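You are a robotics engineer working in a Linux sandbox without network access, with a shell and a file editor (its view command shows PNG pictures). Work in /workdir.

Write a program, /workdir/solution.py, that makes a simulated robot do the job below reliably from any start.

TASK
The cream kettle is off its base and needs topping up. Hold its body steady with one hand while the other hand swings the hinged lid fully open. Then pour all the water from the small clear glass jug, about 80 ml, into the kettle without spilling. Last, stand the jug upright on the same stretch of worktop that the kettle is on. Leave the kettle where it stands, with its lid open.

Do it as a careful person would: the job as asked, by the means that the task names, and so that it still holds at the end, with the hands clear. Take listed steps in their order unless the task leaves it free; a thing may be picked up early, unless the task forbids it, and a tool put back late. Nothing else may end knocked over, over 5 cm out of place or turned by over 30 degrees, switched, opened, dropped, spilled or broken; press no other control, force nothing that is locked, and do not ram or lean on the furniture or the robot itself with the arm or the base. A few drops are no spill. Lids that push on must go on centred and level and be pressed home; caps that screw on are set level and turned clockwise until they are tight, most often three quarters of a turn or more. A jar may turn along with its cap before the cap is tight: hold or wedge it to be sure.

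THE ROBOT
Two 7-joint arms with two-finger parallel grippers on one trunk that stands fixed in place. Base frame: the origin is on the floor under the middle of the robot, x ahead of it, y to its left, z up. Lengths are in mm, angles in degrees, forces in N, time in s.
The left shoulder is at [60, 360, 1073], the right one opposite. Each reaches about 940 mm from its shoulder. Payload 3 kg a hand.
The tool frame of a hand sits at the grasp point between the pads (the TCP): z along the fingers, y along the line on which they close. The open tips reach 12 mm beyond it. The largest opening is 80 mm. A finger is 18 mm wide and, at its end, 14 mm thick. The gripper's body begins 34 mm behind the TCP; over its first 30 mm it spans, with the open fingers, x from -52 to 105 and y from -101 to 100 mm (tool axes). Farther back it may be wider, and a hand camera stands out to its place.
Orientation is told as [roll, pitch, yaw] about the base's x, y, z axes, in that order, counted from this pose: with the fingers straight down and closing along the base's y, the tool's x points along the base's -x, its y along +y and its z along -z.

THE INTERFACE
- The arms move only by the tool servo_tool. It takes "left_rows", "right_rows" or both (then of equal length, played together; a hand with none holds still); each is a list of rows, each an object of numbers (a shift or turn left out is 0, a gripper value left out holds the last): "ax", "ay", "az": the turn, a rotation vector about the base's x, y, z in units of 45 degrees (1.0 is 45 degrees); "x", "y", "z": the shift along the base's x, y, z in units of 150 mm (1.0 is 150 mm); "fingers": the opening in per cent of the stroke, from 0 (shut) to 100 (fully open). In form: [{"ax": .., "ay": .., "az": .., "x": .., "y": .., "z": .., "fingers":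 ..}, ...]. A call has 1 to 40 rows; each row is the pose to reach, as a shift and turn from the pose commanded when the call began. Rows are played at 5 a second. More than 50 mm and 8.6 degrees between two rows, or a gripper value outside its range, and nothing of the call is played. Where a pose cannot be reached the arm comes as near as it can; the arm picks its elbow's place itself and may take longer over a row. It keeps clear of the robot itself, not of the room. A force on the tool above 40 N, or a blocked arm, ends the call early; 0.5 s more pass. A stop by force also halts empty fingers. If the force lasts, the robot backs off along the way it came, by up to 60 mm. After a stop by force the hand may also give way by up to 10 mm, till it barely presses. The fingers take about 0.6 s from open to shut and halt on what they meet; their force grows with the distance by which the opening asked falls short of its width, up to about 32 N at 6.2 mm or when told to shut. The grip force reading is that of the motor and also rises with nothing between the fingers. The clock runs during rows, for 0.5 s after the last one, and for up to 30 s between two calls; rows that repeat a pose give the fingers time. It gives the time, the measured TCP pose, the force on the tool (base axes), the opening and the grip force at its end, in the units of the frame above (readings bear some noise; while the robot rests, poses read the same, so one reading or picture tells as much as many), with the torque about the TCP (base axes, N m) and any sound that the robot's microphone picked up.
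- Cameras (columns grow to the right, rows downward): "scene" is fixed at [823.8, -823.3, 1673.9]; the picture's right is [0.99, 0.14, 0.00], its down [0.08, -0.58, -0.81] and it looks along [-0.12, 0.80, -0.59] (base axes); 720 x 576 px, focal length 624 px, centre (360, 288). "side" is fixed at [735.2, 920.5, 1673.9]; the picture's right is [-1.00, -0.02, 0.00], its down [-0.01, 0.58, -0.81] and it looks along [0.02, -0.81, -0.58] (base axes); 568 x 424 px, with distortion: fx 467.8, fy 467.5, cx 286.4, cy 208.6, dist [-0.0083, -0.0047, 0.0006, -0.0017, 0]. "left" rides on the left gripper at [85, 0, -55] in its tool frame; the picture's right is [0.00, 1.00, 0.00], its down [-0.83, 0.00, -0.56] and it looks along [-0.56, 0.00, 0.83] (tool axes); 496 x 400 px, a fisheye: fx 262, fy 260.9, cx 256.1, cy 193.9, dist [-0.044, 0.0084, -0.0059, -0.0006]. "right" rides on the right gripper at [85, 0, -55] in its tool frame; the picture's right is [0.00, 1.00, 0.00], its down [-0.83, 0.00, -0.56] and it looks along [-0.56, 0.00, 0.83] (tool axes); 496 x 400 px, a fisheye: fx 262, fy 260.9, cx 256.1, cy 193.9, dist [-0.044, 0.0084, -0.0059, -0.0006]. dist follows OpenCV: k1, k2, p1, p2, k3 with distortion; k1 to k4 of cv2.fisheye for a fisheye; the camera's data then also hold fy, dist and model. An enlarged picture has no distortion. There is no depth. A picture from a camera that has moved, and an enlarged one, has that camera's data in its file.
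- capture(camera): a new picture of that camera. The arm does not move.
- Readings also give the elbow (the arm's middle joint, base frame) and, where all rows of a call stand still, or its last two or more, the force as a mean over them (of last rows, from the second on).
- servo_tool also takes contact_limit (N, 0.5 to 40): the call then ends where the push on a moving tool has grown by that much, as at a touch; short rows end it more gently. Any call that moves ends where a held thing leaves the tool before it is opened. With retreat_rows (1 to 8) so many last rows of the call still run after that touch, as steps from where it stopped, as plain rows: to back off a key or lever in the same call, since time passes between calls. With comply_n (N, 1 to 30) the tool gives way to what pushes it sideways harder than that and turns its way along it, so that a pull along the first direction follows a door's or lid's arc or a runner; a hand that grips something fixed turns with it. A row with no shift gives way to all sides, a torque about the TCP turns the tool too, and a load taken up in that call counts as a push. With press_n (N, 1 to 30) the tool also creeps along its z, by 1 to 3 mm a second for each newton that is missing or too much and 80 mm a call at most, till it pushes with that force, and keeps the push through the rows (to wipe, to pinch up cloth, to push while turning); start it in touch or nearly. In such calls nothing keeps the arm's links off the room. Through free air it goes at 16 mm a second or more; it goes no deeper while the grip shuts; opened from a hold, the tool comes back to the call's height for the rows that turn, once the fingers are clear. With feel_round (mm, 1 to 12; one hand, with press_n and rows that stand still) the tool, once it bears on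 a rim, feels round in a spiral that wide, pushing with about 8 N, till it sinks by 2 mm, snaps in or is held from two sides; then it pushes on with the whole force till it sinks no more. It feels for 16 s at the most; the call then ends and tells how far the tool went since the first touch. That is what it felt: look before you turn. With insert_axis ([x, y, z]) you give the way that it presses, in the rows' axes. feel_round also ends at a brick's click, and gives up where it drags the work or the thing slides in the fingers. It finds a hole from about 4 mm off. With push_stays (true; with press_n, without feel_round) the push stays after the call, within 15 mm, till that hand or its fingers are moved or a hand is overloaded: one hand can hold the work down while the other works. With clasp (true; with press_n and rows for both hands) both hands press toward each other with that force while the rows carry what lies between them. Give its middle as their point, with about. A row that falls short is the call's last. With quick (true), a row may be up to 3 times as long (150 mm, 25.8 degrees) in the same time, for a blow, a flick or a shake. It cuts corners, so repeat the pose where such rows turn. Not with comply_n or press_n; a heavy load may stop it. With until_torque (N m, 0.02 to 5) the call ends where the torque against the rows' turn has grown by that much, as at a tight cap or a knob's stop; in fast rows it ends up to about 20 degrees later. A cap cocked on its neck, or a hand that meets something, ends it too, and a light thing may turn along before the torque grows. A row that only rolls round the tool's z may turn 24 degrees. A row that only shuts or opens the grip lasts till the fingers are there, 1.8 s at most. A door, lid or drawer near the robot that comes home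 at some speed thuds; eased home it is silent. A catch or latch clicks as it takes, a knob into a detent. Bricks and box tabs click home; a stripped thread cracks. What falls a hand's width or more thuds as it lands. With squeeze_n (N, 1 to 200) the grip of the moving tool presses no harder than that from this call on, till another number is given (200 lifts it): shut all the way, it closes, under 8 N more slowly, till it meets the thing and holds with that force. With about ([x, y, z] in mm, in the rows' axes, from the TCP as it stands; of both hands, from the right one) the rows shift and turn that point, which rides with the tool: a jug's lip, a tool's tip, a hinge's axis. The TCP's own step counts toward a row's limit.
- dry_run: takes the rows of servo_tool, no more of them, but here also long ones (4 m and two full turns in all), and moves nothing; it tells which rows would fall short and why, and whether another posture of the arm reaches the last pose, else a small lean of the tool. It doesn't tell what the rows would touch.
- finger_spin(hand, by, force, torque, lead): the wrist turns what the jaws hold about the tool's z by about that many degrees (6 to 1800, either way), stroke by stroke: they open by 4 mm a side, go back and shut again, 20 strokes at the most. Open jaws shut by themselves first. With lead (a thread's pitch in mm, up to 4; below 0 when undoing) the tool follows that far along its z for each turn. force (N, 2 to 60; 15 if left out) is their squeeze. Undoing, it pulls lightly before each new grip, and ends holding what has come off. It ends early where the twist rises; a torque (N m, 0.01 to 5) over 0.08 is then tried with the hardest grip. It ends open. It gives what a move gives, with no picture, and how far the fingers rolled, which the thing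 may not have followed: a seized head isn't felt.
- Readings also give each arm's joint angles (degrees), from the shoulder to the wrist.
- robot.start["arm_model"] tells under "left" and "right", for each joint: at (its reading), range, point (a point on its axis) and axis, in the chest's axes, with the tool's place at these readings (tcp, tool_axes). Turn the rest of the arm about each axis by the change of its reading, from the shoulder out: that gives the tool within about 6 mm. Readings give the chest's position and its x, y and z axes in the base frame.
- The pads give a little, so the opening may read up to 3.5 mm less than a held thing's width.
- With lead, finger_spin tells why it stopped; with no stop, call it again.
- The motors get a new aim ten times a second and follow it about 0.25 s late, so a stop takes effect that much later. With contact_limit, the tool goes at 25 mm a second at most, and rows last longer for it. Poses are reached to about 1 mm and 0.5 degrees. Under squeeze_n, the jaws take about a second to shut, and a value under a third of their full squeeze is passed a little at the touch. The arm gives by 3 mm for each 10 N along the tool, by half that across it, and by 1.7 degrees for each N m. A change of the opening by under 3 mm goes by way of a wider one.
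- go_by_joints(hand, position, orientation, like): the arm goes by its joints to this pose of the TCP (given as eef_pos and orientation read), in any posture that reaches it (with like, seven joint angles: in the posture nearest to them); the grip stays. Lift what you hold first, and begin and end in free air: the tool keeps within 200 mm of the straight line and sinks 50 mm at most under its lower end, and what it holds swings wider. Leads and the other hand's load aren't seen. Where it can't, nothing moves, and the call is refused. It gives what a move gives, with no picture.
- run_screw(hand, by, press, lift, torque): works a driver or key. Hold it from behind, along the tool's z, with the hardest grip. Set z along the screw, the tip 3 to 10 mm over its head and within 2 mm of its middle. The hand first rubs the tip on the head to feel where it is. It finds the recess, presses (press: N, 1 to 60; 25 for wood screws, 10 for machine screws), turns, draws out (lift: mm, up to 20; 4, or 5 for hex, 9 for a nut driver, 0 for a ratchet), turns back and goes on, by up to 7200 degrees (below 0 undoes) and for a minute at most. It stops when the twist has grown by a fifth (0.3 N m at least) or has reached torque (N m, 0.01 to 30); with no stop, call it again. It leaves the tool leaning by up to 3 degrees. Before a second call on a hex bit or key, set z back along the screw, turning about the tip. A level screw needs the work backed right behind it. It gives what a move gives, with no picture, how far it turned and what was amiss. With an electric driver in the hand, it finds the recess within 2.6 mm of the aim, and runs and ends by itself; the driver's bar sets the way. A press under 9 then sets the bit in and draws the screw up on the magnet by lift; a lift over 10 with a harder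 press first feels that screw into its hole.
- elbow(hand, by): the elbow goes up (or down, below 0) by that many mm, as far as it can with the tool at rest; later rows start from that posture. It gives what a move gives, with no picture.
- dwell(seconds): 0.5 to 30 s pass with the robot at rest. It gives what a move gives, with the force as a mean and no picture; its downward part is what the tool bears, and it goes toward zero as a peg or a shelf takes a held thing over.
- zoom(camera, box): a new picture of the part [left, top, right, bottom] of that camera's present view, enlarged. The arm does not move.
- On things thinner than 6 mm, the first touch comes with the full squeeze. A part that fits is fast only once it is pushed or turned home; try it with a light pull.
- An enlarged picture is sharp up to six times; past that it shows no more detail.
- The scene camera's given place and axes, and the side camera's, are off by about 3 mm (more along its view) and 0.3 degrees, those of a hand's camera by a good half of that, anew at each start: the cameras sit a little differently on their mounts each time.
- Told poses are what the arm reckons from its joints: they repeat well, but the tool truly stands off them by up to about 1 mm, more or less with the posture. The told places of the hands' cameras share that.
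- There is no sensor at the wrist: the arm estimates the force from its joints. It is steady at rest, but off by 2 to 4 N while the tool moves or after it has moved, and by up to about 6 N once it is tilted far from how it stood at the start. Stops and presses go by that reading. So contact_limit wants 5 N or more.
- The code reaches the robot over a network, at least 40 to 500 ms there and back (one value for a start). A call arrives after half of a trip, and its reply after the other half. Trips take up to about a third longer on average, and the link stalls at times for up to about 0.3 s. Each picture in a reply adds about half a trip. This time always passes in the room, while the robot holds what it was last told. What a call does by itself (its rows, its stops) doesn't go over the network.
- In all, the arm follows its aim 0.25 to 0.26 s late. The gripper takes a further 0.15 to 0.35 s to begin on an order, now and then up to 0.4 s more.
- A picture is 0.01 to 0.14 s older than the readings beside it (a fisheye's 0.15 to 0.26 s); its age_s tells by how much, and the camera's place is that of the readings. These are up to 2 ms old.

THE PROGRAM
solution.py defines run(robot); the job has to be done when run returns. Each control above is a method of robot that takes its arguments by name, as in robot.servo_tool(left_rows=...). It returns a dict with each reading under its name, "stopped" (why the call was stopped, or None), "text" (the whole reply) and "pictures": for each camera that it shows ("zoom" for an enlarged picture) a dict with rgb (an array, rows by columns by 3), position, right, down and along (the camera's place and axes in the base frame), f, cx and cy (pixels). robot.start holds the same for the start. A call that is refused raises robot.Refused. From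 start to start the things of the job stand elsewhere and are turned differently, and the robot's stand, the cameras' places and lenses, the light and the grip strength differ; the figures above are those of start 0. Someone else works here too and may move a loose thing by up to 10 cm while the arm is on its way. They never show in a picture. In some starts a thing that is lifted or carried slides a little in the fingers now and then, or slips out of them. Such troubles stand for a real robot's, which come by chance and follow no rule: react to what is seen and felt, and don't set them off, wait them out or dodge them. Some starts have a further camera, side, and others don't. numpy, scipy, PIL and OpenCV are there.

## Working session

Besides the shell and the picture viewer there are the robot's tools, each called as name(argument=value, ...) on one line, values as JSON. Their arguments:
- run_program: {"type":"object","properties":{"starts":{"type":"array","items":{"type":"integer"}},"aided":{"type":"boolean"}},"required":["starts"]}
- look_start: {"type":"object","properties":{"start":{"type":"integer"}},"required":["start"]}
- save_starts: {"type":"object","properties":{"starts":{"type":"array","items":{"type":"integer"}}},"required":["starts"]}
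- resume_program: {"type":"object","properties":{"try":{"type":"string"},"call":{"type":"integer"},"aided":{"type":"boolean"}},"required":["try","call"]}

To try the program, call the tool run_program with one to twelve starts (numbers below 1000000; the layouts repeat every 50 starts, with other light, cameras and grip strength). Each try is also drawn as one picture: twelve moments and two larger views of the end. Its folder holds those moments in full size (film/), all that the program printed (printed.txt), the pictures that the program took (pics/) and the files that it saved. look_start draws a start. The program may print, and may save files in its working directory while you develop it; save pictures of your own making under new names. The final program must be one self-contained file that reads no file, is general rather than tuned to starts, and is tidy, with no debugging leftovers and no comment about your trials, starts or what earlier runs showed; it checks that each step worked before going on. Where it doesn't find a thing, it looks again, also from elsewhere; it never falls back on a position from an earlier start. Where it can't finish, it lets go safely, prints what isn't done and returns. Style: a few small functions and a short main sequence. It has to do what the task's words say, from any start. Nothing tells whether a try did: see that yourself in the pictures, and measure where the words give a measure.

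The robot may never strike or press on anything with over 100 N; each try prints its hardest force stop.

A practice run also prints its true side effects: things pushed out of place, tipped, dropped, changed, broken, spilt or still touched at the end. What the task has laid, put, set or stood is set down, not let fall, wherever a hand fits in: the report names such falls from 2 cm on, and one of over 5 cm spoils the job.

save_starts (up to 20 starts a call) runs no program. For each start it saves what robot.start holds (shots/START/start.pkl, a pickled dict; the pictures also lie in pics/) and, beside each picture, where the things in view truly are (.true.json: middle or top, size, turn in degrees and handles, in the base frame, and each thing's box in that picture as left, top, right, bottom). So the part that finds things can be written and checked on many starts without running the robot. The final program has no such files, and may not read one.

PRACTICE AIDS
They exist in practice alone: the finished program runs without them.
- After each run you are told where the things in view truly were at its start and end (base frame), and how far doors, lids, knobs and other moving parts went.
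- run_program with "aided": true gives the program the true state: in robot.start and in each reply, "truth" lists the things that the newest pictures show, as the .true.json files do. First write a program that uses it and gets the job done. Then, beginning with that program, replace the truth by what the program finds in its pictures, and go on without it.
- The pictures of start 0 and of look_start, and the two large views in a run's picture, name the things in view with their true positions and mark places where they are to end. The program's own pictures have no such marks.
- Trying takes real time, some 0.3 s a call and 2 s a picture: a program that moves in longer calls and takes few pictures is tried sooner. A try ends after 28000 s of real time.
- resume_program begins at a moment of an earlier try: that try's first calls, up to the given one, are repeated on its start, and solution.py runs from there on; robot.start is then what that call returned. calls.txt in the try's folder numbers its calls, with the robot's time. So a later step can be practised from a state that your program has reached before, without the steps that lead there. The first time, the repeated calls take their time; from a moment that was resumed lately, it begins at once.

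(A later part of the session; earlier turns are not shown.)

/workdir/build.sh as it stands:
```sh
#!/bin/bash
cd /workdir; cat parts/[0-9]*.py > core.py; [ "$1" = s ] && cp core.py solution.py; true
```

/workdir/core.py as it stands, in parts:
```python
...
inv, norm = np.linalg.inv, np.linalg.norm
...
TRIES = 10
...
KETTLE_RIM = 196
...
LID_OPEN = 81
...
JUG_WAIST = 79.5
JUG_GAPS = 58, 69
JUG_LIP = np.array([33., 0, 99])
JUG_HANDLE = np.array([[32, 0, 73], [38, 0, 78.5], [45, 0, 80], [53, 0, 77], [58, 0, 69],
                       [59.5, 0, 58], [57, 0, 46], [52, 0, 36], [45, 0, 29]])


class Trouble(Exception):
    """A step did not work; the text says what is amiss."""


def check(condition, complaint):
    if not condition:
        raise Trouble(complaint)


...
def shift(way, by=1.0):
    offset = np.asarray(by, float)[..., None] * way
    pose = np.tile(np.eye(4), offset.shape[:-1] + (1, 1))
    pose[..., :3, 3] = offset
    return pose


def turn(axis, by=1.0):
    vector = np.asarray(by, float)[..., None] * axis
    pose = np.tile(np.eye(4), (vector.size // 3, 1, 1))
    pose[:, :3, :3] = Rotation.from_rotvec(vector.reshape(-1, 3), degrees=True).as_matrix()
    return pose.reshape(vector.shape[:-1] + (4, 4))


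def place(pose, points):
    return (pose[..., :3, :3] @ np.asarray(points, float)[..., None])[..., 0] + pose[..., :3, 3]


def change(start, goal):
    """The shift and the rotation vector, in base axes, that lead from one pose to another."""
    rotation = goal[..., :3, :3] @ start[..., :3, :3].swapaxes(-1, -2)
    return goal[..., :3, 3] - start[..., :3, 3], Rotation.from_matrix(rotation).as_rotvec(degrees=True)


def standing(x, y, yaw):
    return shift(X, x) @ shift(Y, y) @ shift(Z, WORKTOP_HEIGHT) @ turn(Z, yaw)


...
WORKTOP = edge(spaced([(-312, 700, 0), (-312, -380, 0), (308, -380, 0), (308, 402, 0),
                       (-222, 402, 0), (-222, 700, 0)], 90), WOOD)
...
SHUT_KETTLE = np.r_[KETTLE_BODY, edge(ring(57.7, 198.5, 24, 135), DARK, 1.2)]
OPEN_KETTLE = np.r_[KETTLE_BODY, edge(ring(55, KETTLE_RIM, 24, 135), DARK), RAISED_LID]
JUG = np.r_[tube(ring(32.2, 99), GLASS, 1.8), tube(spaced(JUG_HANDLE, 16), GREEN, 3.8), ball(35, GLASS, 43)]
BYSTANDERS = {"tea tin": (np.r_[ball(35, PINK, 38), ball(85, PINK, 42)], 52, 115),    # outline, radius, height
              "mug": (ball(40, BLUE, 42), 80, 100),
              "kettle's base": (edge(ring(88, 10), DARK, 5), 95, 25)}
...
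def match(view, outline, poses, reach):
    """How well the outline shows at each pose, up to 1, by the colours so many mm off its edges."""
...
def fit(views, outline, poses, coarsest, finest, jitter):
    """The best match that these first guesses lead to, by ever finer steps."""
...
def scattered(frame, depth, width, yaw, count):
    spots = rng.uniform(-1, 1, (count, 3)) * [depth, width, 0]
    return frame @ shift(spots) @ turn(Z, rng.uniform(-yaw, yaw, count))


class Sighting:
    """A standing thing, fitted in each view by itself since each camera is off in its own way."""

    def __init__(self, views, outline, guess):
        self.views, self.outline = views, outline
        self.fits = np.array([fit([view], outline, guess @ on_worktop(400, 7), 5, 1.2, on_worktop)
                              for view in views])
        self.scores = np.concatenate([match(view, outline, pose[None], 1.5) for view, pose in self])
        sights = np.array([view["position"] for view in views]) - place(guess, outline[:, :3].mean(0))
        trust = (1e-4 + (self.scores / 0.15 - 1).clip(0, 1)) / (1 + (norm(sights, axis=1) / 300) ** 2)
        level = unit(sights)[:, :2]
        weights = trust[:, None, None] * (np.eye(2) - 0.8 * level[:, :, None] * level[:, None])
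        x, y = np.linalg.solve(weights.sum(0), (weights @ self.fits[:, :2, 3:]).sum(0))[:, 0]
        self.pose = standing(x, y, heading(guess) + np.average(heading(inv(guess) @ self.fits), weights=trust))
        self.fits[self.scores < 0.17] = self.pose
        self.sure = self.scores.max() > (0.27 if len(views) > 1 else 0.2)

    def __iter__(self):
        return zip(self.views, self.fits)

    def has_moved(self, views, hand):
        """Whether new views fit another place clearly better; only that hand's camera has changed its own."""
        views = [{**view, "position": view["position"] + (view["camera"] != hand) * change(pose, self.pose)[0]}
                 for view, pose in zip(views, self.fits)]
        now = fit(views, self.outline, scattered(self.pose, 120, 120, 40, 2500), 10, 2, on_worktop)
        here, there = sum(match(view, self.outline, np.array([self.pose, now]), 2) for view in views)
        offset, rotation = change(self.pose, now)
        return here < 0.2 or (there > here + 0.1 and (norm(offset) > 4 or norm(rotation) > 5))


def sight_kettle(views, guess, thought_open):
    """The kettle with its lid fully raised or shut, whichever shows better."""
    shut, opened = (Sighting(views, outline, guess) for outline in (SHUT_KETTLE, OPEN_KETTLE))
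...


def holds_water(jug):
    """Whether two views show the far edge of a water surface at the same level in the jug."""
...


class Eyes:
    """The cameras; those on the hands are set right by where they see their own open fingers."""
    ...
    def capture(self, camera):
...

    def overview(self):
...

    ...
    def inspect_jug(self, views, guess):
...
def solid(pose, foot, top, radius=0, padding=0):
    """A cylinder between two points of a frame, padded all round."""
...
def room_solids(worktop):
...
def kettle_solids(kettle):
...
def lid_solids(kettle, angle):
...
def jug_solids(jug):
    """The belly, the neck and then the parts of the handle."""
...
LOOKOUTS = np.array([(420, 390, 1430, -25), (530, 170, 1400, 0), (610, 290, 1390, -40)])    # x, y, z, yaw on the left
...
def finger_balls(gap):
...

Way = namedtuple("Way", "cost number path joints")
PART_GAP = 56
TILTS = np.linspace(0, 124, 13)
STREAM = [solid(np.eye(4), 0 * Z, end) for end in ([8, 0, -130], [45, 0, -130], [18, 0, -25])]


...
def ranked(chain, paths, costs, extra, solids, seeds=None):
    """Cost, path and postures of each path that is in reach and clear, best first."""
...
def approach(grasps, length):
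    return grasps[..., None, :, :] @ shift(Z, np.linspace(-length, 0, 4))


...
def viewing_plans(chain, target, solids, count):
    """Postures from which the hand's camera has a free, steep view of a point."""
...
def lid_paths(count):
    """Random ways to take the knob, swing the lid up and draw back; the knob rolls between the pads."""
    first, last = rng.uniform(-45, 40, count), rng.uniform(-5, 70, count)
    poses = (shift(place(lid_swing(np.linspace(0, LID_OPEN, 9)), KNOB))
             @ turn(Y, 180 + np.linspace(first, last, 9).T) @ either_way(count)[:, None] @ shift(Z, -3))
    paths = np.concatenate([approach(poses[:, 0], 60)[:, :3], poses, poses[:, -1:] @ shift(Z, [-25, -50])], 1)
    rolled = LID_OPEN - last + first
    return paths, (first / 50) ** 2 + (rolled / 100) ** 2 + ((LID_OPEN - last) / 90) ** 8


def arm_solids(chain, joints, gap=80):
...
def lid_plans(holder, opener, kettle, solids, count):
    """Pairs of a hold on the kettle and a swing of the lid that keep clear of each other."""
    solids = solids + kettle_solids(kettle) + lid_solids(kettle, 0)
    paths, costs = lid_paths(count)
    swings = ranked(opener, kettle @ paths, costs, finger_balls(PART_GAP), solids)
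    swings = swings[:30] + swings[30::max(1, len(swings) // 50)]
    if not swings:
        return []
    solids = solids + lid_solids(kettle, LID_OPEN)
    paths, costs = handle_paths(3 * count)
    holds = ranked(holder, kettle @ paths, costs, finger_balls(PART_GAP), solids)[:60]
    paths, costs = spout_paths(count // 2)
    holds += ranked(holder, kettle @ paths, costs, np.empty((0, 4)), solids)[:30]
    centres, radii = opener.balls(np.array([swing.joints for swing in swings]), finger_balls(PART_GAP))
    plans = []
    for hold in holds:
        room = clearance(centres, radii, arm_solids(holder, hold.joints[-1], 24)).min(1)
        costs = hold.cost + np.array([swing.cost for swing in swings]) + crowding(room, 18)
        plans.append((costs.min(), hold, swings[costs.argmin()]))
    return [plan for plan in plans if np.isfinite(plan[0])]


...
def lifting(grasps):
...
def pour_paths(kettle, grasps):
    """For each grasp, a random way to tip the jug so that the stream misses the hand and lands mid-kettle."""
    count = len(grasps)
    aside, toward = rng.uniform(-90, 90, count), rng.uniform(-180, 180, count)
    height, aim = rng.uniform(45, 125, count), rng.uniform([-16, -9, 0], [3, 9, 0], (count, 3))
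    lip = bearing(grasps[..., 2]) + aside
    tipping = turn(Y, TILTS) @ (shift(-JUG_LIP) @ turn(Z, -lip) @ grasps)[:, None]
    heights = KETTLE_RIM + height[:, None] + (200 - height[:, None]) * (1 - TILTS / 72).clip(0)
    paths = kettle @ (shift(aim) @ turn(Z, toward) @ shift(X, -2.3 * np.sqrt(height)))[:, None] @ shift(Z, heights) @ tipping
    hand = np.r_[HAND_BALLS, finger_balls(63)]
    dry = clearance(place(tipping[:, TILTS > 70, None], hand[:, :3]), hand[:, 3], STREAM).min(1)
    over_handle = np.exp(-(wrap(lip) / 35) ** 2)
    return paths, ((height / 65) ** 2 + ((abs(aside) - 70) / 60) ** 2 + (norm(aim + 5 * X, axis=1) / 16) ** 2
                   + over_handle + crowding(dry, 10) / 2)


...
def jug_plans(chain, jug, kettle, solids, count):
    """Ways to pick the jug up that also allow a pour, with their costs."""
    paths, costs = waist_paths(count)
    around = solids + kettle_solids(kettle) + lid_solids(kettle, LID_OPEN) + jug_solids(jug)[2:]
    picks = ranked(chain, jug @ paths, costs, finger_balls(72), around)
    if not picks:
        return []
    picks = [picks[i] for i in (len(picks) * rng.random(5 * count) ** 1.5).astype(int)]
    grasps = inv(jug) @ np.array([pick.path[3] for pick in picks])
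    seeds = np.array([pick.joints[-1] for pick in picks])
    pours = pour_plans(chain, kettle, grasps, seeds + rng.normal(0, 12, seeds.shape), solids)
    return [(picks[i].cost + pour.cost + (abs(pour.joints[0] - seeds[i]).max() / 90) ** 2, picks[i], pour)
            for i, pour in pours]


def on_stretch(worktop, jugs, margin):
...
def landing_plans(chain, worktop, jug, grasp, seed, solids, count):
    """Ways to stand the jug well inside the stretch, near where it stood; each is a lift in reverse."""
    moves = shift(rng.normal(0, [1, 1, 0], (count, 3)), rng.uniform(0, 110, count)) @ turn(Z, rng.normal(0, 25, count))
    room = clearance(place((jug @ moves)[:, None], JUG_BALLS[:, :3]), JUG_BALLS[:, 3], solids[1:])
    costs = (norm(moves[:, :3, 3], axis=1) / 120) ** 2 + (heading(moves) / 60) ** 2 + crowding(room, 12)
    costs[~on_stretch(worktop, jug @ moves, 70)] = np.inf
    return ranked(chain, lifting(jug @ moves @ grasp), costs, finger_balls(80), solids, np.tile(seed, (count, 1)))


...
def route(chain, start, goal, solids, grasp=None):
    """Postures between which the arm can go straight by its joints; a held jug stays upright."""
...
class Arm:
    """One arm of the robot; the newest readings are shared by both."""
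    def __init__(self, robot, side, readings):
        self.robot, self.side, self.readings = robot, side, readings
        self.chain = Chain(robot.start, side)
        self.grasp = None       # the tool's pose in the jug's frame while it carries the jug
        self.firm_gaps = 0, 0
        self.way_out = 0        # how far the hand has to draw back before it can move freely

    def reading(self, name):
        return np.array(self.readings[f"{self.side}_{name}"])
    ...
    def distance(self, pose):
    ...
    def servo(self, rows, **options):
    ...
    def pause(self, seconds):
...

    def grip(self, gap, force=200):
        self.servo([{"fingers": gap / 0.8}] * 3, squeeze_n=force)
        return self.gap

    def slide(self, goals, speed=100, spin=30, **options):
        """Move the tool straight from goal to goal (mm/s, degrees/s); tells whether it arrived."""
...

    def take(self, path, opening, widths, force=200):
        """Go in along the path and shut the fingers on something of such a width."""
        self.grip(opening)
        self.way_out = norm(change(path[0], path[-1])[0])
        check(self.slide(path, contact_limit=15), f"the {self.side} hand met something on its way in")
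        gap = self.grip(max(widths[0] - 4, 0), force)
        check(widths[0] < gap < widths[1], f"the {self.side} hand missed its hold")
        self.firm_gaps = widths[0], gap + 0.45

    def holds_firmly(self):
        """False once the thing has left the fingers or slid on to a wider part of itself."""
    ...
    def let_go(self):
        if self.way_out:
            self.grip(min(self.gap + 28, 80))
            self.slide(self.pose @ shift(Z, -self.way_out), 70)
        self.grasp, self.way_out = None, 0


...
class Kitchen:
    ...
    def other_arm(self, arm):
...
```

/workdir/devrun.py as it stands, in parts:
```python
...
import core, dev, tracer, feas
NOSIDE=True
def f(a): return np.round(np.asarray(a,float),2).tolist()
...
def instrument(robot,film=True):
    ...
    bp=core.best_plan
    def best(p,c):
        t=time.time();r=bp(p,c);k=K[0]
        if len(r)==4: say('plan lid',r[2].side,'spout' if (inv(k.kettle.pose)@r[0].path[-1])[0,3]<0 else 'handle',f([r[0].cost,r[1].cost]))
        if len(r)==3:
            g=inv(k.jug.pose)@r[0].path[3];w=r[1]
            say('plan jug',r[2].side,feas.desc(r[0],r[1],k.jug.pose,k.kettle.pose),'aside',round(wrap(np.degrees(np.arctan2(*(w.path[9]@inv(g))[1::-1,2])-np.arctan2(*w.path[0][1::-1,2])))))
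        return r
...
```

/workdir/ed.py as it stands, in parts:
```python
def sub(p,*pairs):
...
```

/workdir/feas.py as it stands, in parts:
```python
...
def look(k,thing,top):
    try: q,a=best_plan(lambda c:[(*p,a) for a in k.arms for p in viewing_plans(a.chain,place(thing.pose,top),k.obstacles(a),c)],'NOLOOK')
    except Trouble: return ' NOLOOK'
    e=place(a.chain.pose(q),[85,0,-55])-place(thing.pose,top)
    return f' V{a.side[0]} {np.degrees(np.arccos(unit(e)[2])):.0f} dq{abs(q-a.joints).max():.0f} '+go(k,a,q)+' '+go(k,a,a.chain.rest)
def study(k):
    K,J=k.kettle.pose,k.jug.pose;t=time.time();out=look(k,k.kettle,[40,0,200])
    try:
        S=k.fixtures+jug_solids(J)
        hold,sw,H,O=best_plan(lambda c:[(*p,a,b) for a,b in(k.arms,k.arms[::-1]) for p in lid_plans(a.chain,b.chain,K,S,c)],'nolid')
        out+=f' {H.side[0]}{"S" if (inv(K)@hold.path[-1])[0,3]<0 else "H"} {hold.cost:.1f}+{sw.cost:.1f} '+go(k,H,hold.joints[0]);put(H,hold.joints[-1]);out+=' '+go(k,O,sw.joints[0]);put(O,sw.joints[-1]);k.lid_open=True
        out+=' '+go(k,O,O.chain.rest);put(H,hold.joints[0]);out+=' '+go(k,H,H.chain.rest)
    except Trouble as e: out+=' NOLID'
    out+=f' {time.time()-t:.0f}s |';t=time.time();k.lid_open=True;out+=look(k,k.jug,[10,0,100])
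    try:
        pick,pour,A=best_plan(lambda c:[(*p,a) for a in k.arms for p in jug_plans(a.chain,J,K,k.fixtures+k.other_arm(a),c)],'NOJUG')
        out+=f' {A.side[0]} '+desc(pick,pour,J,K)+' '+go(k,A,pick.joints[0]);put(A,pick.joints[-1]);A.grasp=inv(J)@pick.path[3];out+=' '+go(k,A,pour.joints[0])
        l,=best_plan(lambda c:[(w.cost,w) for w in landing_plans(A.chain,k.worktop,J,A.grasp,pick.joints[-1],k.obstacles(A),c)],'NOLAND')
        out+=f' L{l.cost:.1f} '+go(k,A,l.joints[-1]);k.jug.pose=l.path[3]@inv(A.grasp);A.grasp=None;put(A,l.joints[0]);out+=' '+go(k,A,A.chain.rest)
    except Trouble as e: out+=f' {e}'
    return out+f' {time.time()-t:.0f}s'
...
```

```bash
cd /workdir; cp -r parts parts_026; cat > parts/50_steps.py <<'E'


# ---------------------------------------------------------------- keeping track of the kitchen

class Kitchen:
    """The arms, the cameras and what was last seen of the things."""

    def __init__(self, robot):
        readings = dict(robot.start)
        self.arms = [Arm(robot, side, readings) for side in ("left", "right")]
        self.eyes = Eyes(robot, self.arms)
        self.worktop = self.kettle = self.jug = None
        self.fixtures = []
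        self.lid_open = self.jug_empty = self.jug_placed = False

    def find(self, views, outline, coarsest, count):
        guesses = scattered(self.worktop @ shift(Y, 40), 300, 430, 180, count)
        return fit(views, outline, guesses, coarsest, coarsest / 3, on_worktop)

    def survey(self):
        """Find all things anew and see how far the job has come."""
        views = self.eyes.overview()
        if self.worktop is None:
            self.worktop = find_worktop(views)
        self.fixtures = room_solids(self.worktop) + [
            solid(self.find(views, outline, 21, 2000), 0 * Z, height * Z, radius)
            for outline, radius, height in BYSTANDERS.values()]
        guess = self.find(views, OPEN_KETTLE if self.lid_open else SHUT_KETTLE, 16, 5000)
        kettle = sight_kettle(views, guess, self.lid_open)
        check(kettle.sure, "the kettle isn't seen")
        self.kettle, self.lid_open = kettle, kettle.outline is OPEN_KETTLE
        jug = Sighting(views, JUG, self.find(views, JUG, 12, 9000))
        check(jug.sure, "the jug isn't seen standing")
        self.jug = jug
        self.jug_empty = self.jug_empty and not holds_water(self.eyes.inspect_jug(views, jug.pose))
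        self.jug_placed = self.jug_empty and on_stretch(self.worktop, jug.pose, 45)

    def measure(self, thing, top):
        """Sharpen a thing's pose by a close look at that point of it from above."""
        target = place(thing.pose, top)
        joints, arm = best_plan(self.arms, lambda arm, n: viewing_plans(arm.chain, target, self.obstacles(arm), n),
                                "no hand can look at the thing from above")
        self.go(arm, joints)
        arm.pause(0.5)
        views = [self.eyes.capture(arm.side)]
        seen = (self.eyes.inspect_jug(views, thing.pose) if thing is self.jug
                else Sighting(views, thing.outline, thing.pose))
        check(seen.sure, "a closer look doesn't show the thing where it was")
        thing.pose = seen.pose
        self.go(arm, arm.chain.rest)
        return thing.pose

    def confirm(self, thing, arm, name):
        check(not thing.has_moved(self.eyes.overview(), arm.side), f"the {name} isn't where it was")

    def other(self, arm):
        return self.arms[arm is self.arms[0]]

    def surroundings(self, arm):
        """All that an arm has to avoid, except for the kettle and the jug."""
        other = self.other(arm)
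        return self.fixtures + arm_solids(other.chain, other.joints, other.gap)

    def obstacles(self, arm):
        solids = self.surroundings(arm)
        if self.kettle:
            solids += kettle_solids(self.kettle.pose) + lid_solids(self.kettle.pose, LID_OPEN * self.lid_open)
        return solids + (jug_solids(self.jug.pose) if self.jug and arm.grasp is None else [])

    def go(self, arm, joints):
        if abs(joints - arm.joints).max() > 8:
            arm.swing(route(arm.chain, arm.joints, joints, self.obstacles(arm), arm.grasp))

    def undone(self):
        steps = (("opening the lid", self.lid_open), ("pouring the water", self.jug_empty),
                 ("standing the jug down", self.jug_placed))
        return [name for name, done in steps if not done]


def best_plan(arms, planner, complaint):
    """The parts of the cheapest plan, and its arm; the search widens while it has found only awkward plans."""
    plans = []
    for count, enough in ((700, 7), (1500, 11), (1500, 14), (1500, 0)):
        plans += [(*plan, arm) for arm in arms for plan in planner(arm, count)]
        plans = sorted(plans, key=lambda plan: plan[0])[:1]
        if plans and plans[0][0] < enough:
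            break
    check(plans, complaint)
    return plans[0][1:]


# ---------------------------------------------------------------- the job

def open_lid(kitchen):
    """One hand holds the kettle while the other takes the knob and swings the lid up to its stop."""
    kettle = kitchen.measure(kitchen.kettle, [40, 0, KETTLE_RIM])
    solids = kitchen.fixtures + jug_solids(kitchen.jug.pose)
    hold, swing, holder = best_plan(
        kitchen.arms, lambda arm, n: lid_plans(arm.chain, kitchen.other(arm).chain, kettle, solids, n),
        "the kettle is out of reach for two hands")
    opener, by_spout = kitchen.other(holder), (inv(kettle) @ hold.path[GRIP])[0, 3] < 0
    kitchen.go(holder, hold.joints[0])
    kitchen.confirm(kitchen.kettle, holder, "kettle")
    holder.take(hold.path, SPOUT_GRIP if by_spout else HANDLE_GRIP)
    kitchen.go(opener, swing.joints[0])
    opener.take(swing.path, KNOB_GRIP)
    arc = swing.path[GRIP + 1:-2]
    opener.slide(arc, speed=25, spin=15)
    check(opener.distance(arc[-1]) < 7 and opener.gap > KNOB_GRIP.least, "the lid didn't follow the hand")
    kitchen.lid_open = True
    for arm in (opener, holder):
        arm.let_go()
        kitchen.go(arm, arm.chain.rest)


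def pour_water(kitchen):
    """Pick the jug up, empty it into the kettle and stand it down again."""
    jug, kettle = kitchen.measure(kitchen.jug, [10, 0, JUG_LIP[2]]), kitchen.kettle.pose
    pick, pour, arm = best_plan(
        kitchen.arms, lambda arm, n: jug_plans(arm.chain, jug, kettle, kitchen.surroundings(arm), n),
        "the jug is out of reach for a pour")
    kitchen.go(arm, pick.joints[0])
    kitchen.confirm(kitchen.jug, arm, "jug")
    arm.take(pick.path, JUG_GRIP)
    arm.grasp, arm.lift_posture = inv(jug) @ pick.path[GRIP], pick.joints[-1]
    check(arm.slide(pick.path[GRIP + 1:], speed=35) and arm.holds_firmly(), "the jug slipped as it was lifted")
    if not kitchen.jug_empty:
        tip_jug(kitchen, arm, pour)
    stand_jug(kitchen, arm)


def tip_jug(kitchen, arm, pour):
    """Tip the jug over the kettle, slowly and step by step once the water runs, and right it again."""
    kitchen.go(arm, pour.joints[0])
    check(arm.holds_firmly(), "the jug slipped as it was carried")
    kitchen.confirm(kitchen.kettle, arm, "kettle")
    try:
        check(arm.slide(pour.path[~FLOWING], speed=60, spin=20), "the jug couldn't be tipped")
        for pose in pour.path[FLOWING]:
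            check(arm.holds_firmly() and arm.slide(pose, speed=60, spin=10), "the pour was cut short")
        kitchen.jug_empty = True
    finally:
        arm.pause(1)
        reached = norm(change(arm.pose, pour.path)[1], axis=1).argmin()
        arm.slide(pour.path[reached::-1])


def stand_jug(kitchen, arm):
    """Lower the jug on to a free place of the stretch till it touches, and let go."""
    jug, solids = kitchen.jug.pose, kitchen.obstacles(arm)
    landing, _ = best_plan(
        [arm], lambda arm, n: landing_plans(arm.chain, kitchen.worktop, jug, arm.grasp, arm.lift_posture, solids, n),
        "there is no free place for the jug")
    down, low, high = landing.path[GRIP:]
    kitchen.go(arm, landing.joints[-1])
    arm.slide([high, low], speed=50)
    arm.slide(shift(Z, -1) @ down, speed=15, contact_limit=9)
    kitchen.jug.pose = down @ inv(arm.grasp)
    if arm.distance(down) > (10 if arm.holds_firmly() else 33):
        kitchen.fixtures += jug_solids(kitchen.jug.pose)
        arm.slide(shift(Z, 60) @ high, speed=50)
        raise Trouble("the jug met something above the worktop")
    arm.let_go()


def clear_hands(kitchen):
    """Stand a held jug down, let go of everything and raise the hands, the upper one first."""
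    for arm in sorted(kitchen.arms, key=lambda arm: -arm.pose[2, 3]):
        if arm.grasp is not None and arm.gap > JUG_GRIP.least:
            stand_jug(kitchen, arm)
        arm.let_go()
        kitchen.go(arm, arm.chain.rest)


def look_around(kitchen):
    """Survey the worktop, if need be from other places; tells whether everything was found."""
    for lookout in range(len(LOOKOUTS)):
        for arm in kitchen.arms:
            kitchen.go(arm, arm.chain.lookouts[lookout])
        try:
            kitchen.survey()
        except Trouble as trouble:
            print(f"Setback: {trouble}.")
        else:
            clear_hands(kitchen)
            return True
    return False


def run(robot):
    """Look, do the next step that isn't done yet, and look again."""
    kitchen = Kitchen(robot)
    for tries_left in range(TRIES, -1, -1):
        try:
            clear_hands(kitchen)
            if not (look_around(kitchen) and kitchen.undone() and tries_left):
                break
            if kitchen.lid_open:
                pour_water(kitchen)
            else:
                open_lid(kitchen)
        except (Trouble, robot.Refused) as trouble:
            print(f"Setback: {trouble}.")
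    print(f"Not done: {', '.join(kitchen.undone())}." if kitchen.undone() else "Done.")
E
python - <<'E'
from ed import sub
sub('parts/10_head.py',
('JUG_GAPS = 58, 69\n',''),
('''[52, 0, 36], [45, 0, 29]])
''','''[52, 0, 36], [45, 0, 29]])

# The opening on the way in, the least and the greatest width of the part, and the squeeze in N.
Grip = namedtuple("Grip", "opening least most force")
HANDLE_GRIP, SPOUT_GRIP = Grip(56, 18, 29, 200), Grip(36, 3, 19, 200)
KNOB_GRIP, JUG_GRIP = Grip(56, 19, 27, 13), Grip(80, 58, 69, 200)
'''))
sub('parts/20_vision.py',
('''class Sighting:''','''def find_worktop(views):
    worktop = fit(views, WORKTOP, scattered(standing(550, 0, 0), 500, 850, 100, 6000), 80, 8, on_floor)
    check(sum(match(view, WORKTOP, worktop[None], 8) for view in views) > 0.6, "the worktop isn't seen")
    return worktop


class Sighting:'''))
sub('parts/30_plan.py',
('''Way = namedtuple("Way", "cost number path joints")
PART_GAP = 56
TILTS = np.linspace(0, 124, 13)
''','''Way = namedtuple("Way", "cost number path joints")
GRIP = 3    # the place in a path at which the approach ends and the fingers shut
TILTS = np.linspace(0, 124, 13)
FLOWING = TILTS > 70
'''),
('np.linspace(-length, 0, 4))','np.linspace(-length, 0, GRIP + 1))'),
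('60)[:, :3], poses,','60)[:, :GRIP], poses,'),
('swings = ranked(opener, kettle @ paths, costs, finger_balls(PART_GAP)','swings = ranked(opener, kettle @ paths, costs, finger_balls(KNOB_GRIP.opening)'),
('holds = ranked(holder, kettle @ paths, costs, finger_balls(PART_GAP)','holds = ranked(holder, kettle @ paths, costs, finger_balls(HANDLE_GRIP.opening)'),
('swings]), finger_balls(PART_GAP))','swings]), finger_balls(KNOB_GRIP.opening))'),
('''    paths = kettle @ (shift(aim) @ turn(Z, toward) @ shift(X, -2.3 * np.sqrt(height)))[:, None] @ shift(Z, heights) @ tipping
''','''    under_lip = kettle @ shift(aim) @ turn(Z, toward) @ shift(X, -2.3 * np.sqrt(height))
    paths = under_lip[:, None] @ shift(Z, heights) @ tipping
'''),
('tipping[:, TILTS > 70, None]','tipping[:, FLOWING, None]'),
('pick.path[3] for pick','pick.path[GRIP] for pick'),
('''    return ranked(chain, lifting(jug @ moves @ grasp), costs, finger_balls(80), solids, np.tile(seed, (count, 1)))
''','''    ways = ranked(chain, lifting(jug @ moves @ grasp), costs, finger_balls(80), solids, np.tile(seed, (count, 1)))
    return [(way.cost, way) for way in ways]
'''))
sub('parts/40_arm.py',
('''        self.grasp = None       # the tool's pose in the jug's frame while it carries the jug
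        self.firm_gaps = 0, 0
        self.way_out = 0        # how far the hand has to draw back before it can move freely
''','''        self.grasp = None           # the tool's pose in the jug's frame while it carries the jug
        self.lift_posture = None    # the joint angles with which it lifted the jug
        self.firm_gaps = 0, 0       # the openings between which its hold is unchanged
        self.way_out = 0            # how far the hand has to draw back before it can move freely
'''),
('''    def take(self, path, opening, widths, force=200):
        """Go in along the path and shut the fingers on something of such a width."""
        self.grip(opening)
        self.way_out = norm(change(path[0], path[-1])[0])
        check(self.slide(path, contact_limit=15), f"the {self.side} hand met something on its way in")
        gap = self.grip(max(widths[0] - 4, 0), force)
        check(widths[0] < gap < widths[1], f"the {self.side} hand missed its hold")
        self.firm_gaps = widths[0], gap + 0.45
''','''    def take(self, path, grip):
        """Go in along the path and shut the fingers on a part of the expected width."""
        self.set_fingers(grip.opening)
        self.way_out = norm(change(path[0], path[GRIP])[0])
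        check(self.slide(path[:GRIP + 1], contact_limit=15), f"the {self.side} hand met something on its way in")
        self.set_fingers(max(grip.least - 4, 0), grip.force)
        check(grip.least < self.gap < grip.most, f"the {self.side} hand missed its hold")
        self.firm_gaps = grip.least, self.gap + 0.45
'''),
('''    def grip(self, gap, force=200):
        self.servo([{"fingers": gap / 0.8}] * 3, squeeze_n=force)
        return self.gap
''','''    def set_fingers(self, gap, force=200):
        self.servo([{"fingers": gap / 0.8}] * 3, squeeze_n=force)
'''),
('self.grip(min(self.gap + 28, 80))','self.set_fingers(min(self.gap + 28, 80))'),
('shift(Z, -self.way_out), 70)','shift(Z, -self.way_out), speed=70)'))
sub('devrun.py',("def best(p,c):\n        t=time.time();r=bp(p,c);k=K[0]","def best(A,p,c):\n        t=time.time();r=bp(A,p,c);k=K[0]"),("if len(r)==4: say","if 'two hands' in c: say"),("if len(r)==3:","if 'a pour' in c:"),("NOSIDE=True","NOSIDE=False"))
sub('feas.py',
("best_plan(lambda c:[(*p,a) for a in k.arms for p in viewing_plans(a.chain,place(thing.pose,top),k.obstacles(a),c)],'NOLOOK')","best_plan(k.arms,lambda a,c:viewing_plans(a.chain,place(thing.pose,top),k.obstacles(a),c),'NOLOOK')"),
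("hold,sw,H,O=best_plan(lambda c:[(*p,a,b) for a,b in(k.arms,k.arms[::-1]) for p in lid_plans(a.chain,b.chain,K,S,c)],'nolid')","hold,sw,H=best_plan(k.arms,lambda a,c:lid_plans(a.chain,k.other(a).chain,K,S,c),'nolid');O=k.other(H)"),
("best_plan(lambda c:[(*p,a) for a in k.arms for p in jug_plans(a.chain,J,K,k.fixtures+k.other_arm(a),c)],'NOJUG')","best_plan(k.arms,lambda a,c:jug_plans(a.chain,J,K,k.surroundings(a),c),'NOJUG')"),
("l,=best_plan(lambda c:[(w.cost,w) for w in landing_plans(A.chain,k.worktop,J,A.grasp,pick.joints[-1],k.obstacles(A),c)],'NOLAND')","l,_=best_plan([A],lambda a,c:landing_plans(A.chain,k.worktop,J,A.grasp,pick.joints[-1],k.obstacles(A),c),'NOLAND')"))
E
./build.sh; awk 'length>120{print FILENAME": "FNR": "length}' parts/*.py; grep -n -B3 -- '^# -----' core.py | cut -c1-60 | head -60; echo; grep -h ' n2[0-9] ' runs/02[56]_*/trace.txt | grep -oE 'gap (1|2)[0-9.]+' | sort | uniq -c; grep -h ' n3 ' runs/02[3456]_*/trace.txt | grep -oE 'gap [0-9]+' | sort -k2 -n | uniq -c | tr '\n' ';'
```

```text
45-        raise Trouble(complaint)
46-
47-
48:# -------------------------------------------------------
--
105-
106-
107-
108:# ------------------------------------------------------
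--
147-              "kettle's base": (edge(ring(88, 10), DARK,
148-
149-
150:# ------------------------------------------------------
--
316-        return Sighting([self.close_up(view, bounds) for
317-
318-
319:# ------------------------------------------------------
--
365-    return [solid(jug, 0 * Z, 60 * Z, 43), solid(jug, 0 
366-
367-
368:# ------------------------------------------------------
--
477-        return kept, tracks
478-
479-
480:# ------------------------------------------------------
--
673-    raise Trouble("there is no free way for the arm")
674-
675-
676:# ------------------------------------------------------
--
771-
772-
773-
774:# ------------------------------------------------------
--
860-    return plans[0][1:]
861-
862-
863:# ------------------------------------------------------

      1 gap 23.1
     10 gap 23.2
      6 gap 23.3
      6 gap 23.4
      1 gap 23.7
     10 gap 7;     13 gap 22;     62 gap 23;      1 gap 26;      1 gap 34;     16 gap 35;      3 gap 36;     10 gap 50;     65 gap 51;      1 gap 54;     23 gap 55;     53 gap 56;     29 gap 62;     22 gap 63;     45 gap 79;     46 gap 80;
```

```bash
cd /workdir; export OMP_NUM_THREADS=1 OPENBLAS_NUM_THREADS=1; (python feas.py 'range(0,30,2)' > /tmp/f0.txt 2>&1 &) ; python feas.py 'range(1,30,2)' > /tmp/f1.txt 2>&1; sleep 20; sort -n /tmp/f0.txt /tmp/f1.txt
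```

```text
0  Vl 1 dq113 - - lH 2.9+3.7 4:1.0 - - 4:1.0 14s | Vl 1 dq106 - - l 3.2+6.6 a38 az-158 cam- h109 to-44 dq28 - - L0.9 - - 7s
1  Vr 2 dq68 - - lS 3.7+4.0 - - - - 9s | Vl 1 dq82 - - l 0.8+7.1 a46 az-29 cam+ h114 to91 dq36 - 4:1.0 L0.4 4:1.1 - 21s
2  Vl 4 dq95 - - lH 2.2+3.9 - - - - 5s | Vl 1 dq54 - - r 1.8+5.1 a17 az3 cam+ h92 to-61 dq84 4:1.0 - L1.3 4:1.0 4:1.0 26s
3  Vr 4 dq97 - - lH 2.0+3.4 - - - - 10s | Vl 1 dq63 - - r 3.0+5.7 a39 az141 cam- h108 to-78 dq57 4:1.0 4:1.2 L1.1 4:1.1 4:1.0 29s
4  Vl 8 dq119 - - rH 2.2+2.8 - - - - 9s | Vl 3 dq35 - - r 1.7+8.7 a13 az-5 cam+ h122 to-84 dq53 4:1.0 4:1.1 L1.9 4:1.1 4:1.0 27s
5  Vr 2 dq68 - - lS 3.7+3.9 - - - - 9s | Vl 0 dq76 - - l 0.7+6.1 a48 az12 cam- h104 to72 dq31 - 4:1.1 L0.5 4:1.1 - 13s
6  Vr 3 dq84 - - lH 2.1+2.9 - - - - 9s | Vl 0 dq102 - - r 2.7+6.7 a42 az37 cam- h100 to-82 dq84 - - L2.1 - - 12s
7  Vr 3 dq139 - - lH 2.1+2.9 - - - - 7s | Vl 0 dq51 - - r 4.6+9.1 a34 az-147 cam+ h104 to63 dq56 - 4:1.1 L1.1 4:1.3 4:1.0 38s
8  Vr 8 dq71 - - lS 3.9+4.2 - - - - 9s | Vl 0 dq82 - - l 2.2+5.6 a46 az-169 cam- h91 to-70 dq47 - 4:1.0 L0.6 - - 16s
9  Vr 2 dq126 - - lH 2.3+3.3 - - - - 5s | Vl 0 dq38 - - r 5.1+4.5 a36 az164 cam- h51 to79 dq89 - 4:1.0 L1.7 4:1.0 - 20s
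10  Vr 6 dq91 - - lS 3.4+4.5 - - - - 7s | Vl 5 dq125 - - r 1.7+4.9 a11 az-23 cam+ h101 to-59 dq48 4:1.0 - L1.1 - 4:1.0 20s
11  Vr 5 dq125 - - lS 3.4+4.0 - - - - 9s | Vl 3 dq92 - - l 1.8+5.7 a51 az148 cam- h80 to67 dq28 - 4:1.1 L0.5 4:1.1 - 21s
12  Vr 2 dq67 - - lH 2.2+2.8 - - - - 9s | Vl 1 dq82 - - l 1.6+9.1 a12 az-17 cam+ h118 to98 dq81 - - L1.1 - - 18s
13  Vr 6 dq77 - - lH 2.5+3.0 4:1.0 - - 4:1.0 18s | Vl 4 dq79 - - r 1.4+7.1 a17 az14 cam+ h114 to79 dq60 4:1.0 - L1.1 - 4:1.0 20s
14  Vr 6 dq81 - - lS 3.2+3.6 - - - - 9s | Vl 2 dq74 - - l 0.8+7.1 a19 az12 cam+ h98 to82 dq65 - 4:1.0 L0.6 4:1.0 - 21s
15  Vr 1 dq128 - - lH 2.2+4.3 - - - - 2s | Vl 3 dq70 - - l 1.5+6.2 a12 az23 cam+ h75 to45 dq52 - 4:1.1 L1.2 4:1.1 - 16s
16  Vr 7 dq51 - - lS 3.0+3.3 - - - - 10s | Vl 0 dq96 - - l 1.5+5.5 a14 az-20 cam+ h49 to-51 dq61 - - L1.0 - - 11s
17  Vl 8 dq107 - - lH 2.4+3.0 4:1.0 - - 4:1.0 18s | Vl 1 dq30 - - l 2.7+7.7 a41 az-153 cam- h124 to81 dq61 - 4:1.0 L0.8 4:1.0 - 22s
18  Vr 4 dq116 - - rH 2.3+3.0 - - - - 8s | Vl 0 dq46 - - r 3.1+9.9 a5 az-20 cam+ h107 to-73 dq47 4:1.0 4:1.2 L2.2 4:1.1 4:1.0 38s
19  Vl 4 dq74 - - rH 2.2+2.6 - - - - 10s | Vl 0 dq46 - - l 1.8+5.9 a15 az37 cam+ h102 to-57 dq45 - - L0.9 - - 8s
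20  Vl 3 dq101 - - rH 2.1+2.8 - - - - 10s | Vl 4 dq98 - - l 2.6+6.4 a8 az-42 cam+ h117 to-57 dq57 - - L1.4 - - 7s
21  Vr 4 dq106 - - lH 2.5+2.6 4:1.0 - - 4:1.0 16s | Vl 3 dq44 - - r 0.9+6.9 a47 az-2 cam- h118 to-71 dq146 - 4:1.0 L0.8 4:1.0 - 20s
22  Vr 7 dq84 - - rH 2.2+3.0 - - - - 10s | Vl 5 dq108 - - l 1.9+6.1 a6 az17 cam+ h106 to-41 dq22 - - L1.2 - - 6s
23  Vr 4 dq116 - - lS 3.3+4.4 - - - - 9s | Vl 3 dq91 - - r 3.0+6.2 a41 az-131 cam+ h111 to-83 dq37 - 4:1.0 L0.6 4:1.0 4:1.0 25s
24  Vl 6 dq104 - - lH 2.0+3.9 - - - - 6s | Vl 3 dq101 - - l 4.2+12.1 a32 az137 cam- h93 to47 dq168 - 4:1.0 L1.8 4:1.1 - 23s
25  Vr 2 dq121 - - lS 2.9+3.8 - - - - 8s | Vl 2 dq70 - - l 2.6+5.9 a44 az149 cam- h106 to-65 dq79 - 4:1.0 L0.7 4:1.0 - 19s
26  Vr 6 dq61 - - lH 2.4+2.8 4:1.0 - - 4:1.0 18s | Vl 0 dq70 - - l 1.8+8.6 a7 az-15 cam+ h100 to34 dq41 - - L1.3 - - 7s
27  Vr 0 dq103 - - lH 3.3+2.8 4:1.0 - - 4:1.1 13s | Vl 2 dq91 - - l 0.6+6.2 a46 az-11 cam- h90 to-57 dq61 - 4:1.0 L0.5 4:1.0 - 16s
28  Vr 4 dq115 - - lH 2.2+3.2 - - - - 5s | Vl 2 dq101 - - r 3.7+5.1 a33 az62 cam- h116 to54 dq72 4:1.0 4:1.1 L1.7 4:1.2 4:1.0 27s
29  Vr 0 dq103 - - lH 5.1+3.6 - - - - 7s | Vl 1 dq114 - - r 1.2+5.0 a39 az-22 cam- h105 to-66 dq63 4:1.0 4:1.0 L1.2 4:1.0 4:1.0 22s
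```

```bash
cd /workdir; python - <<'E'
import glob
for i,f in enumerate(sorted(glob.glob('parts/*.py'))):
    s=open(f).read().strip('\n')+'\n';open(f,'w').write(('\n\n' if i else '')+s)
E
./build.sh s; python -c "import solution"; wc solution.py
```

```text
  973  5931 47820 solution.py
```

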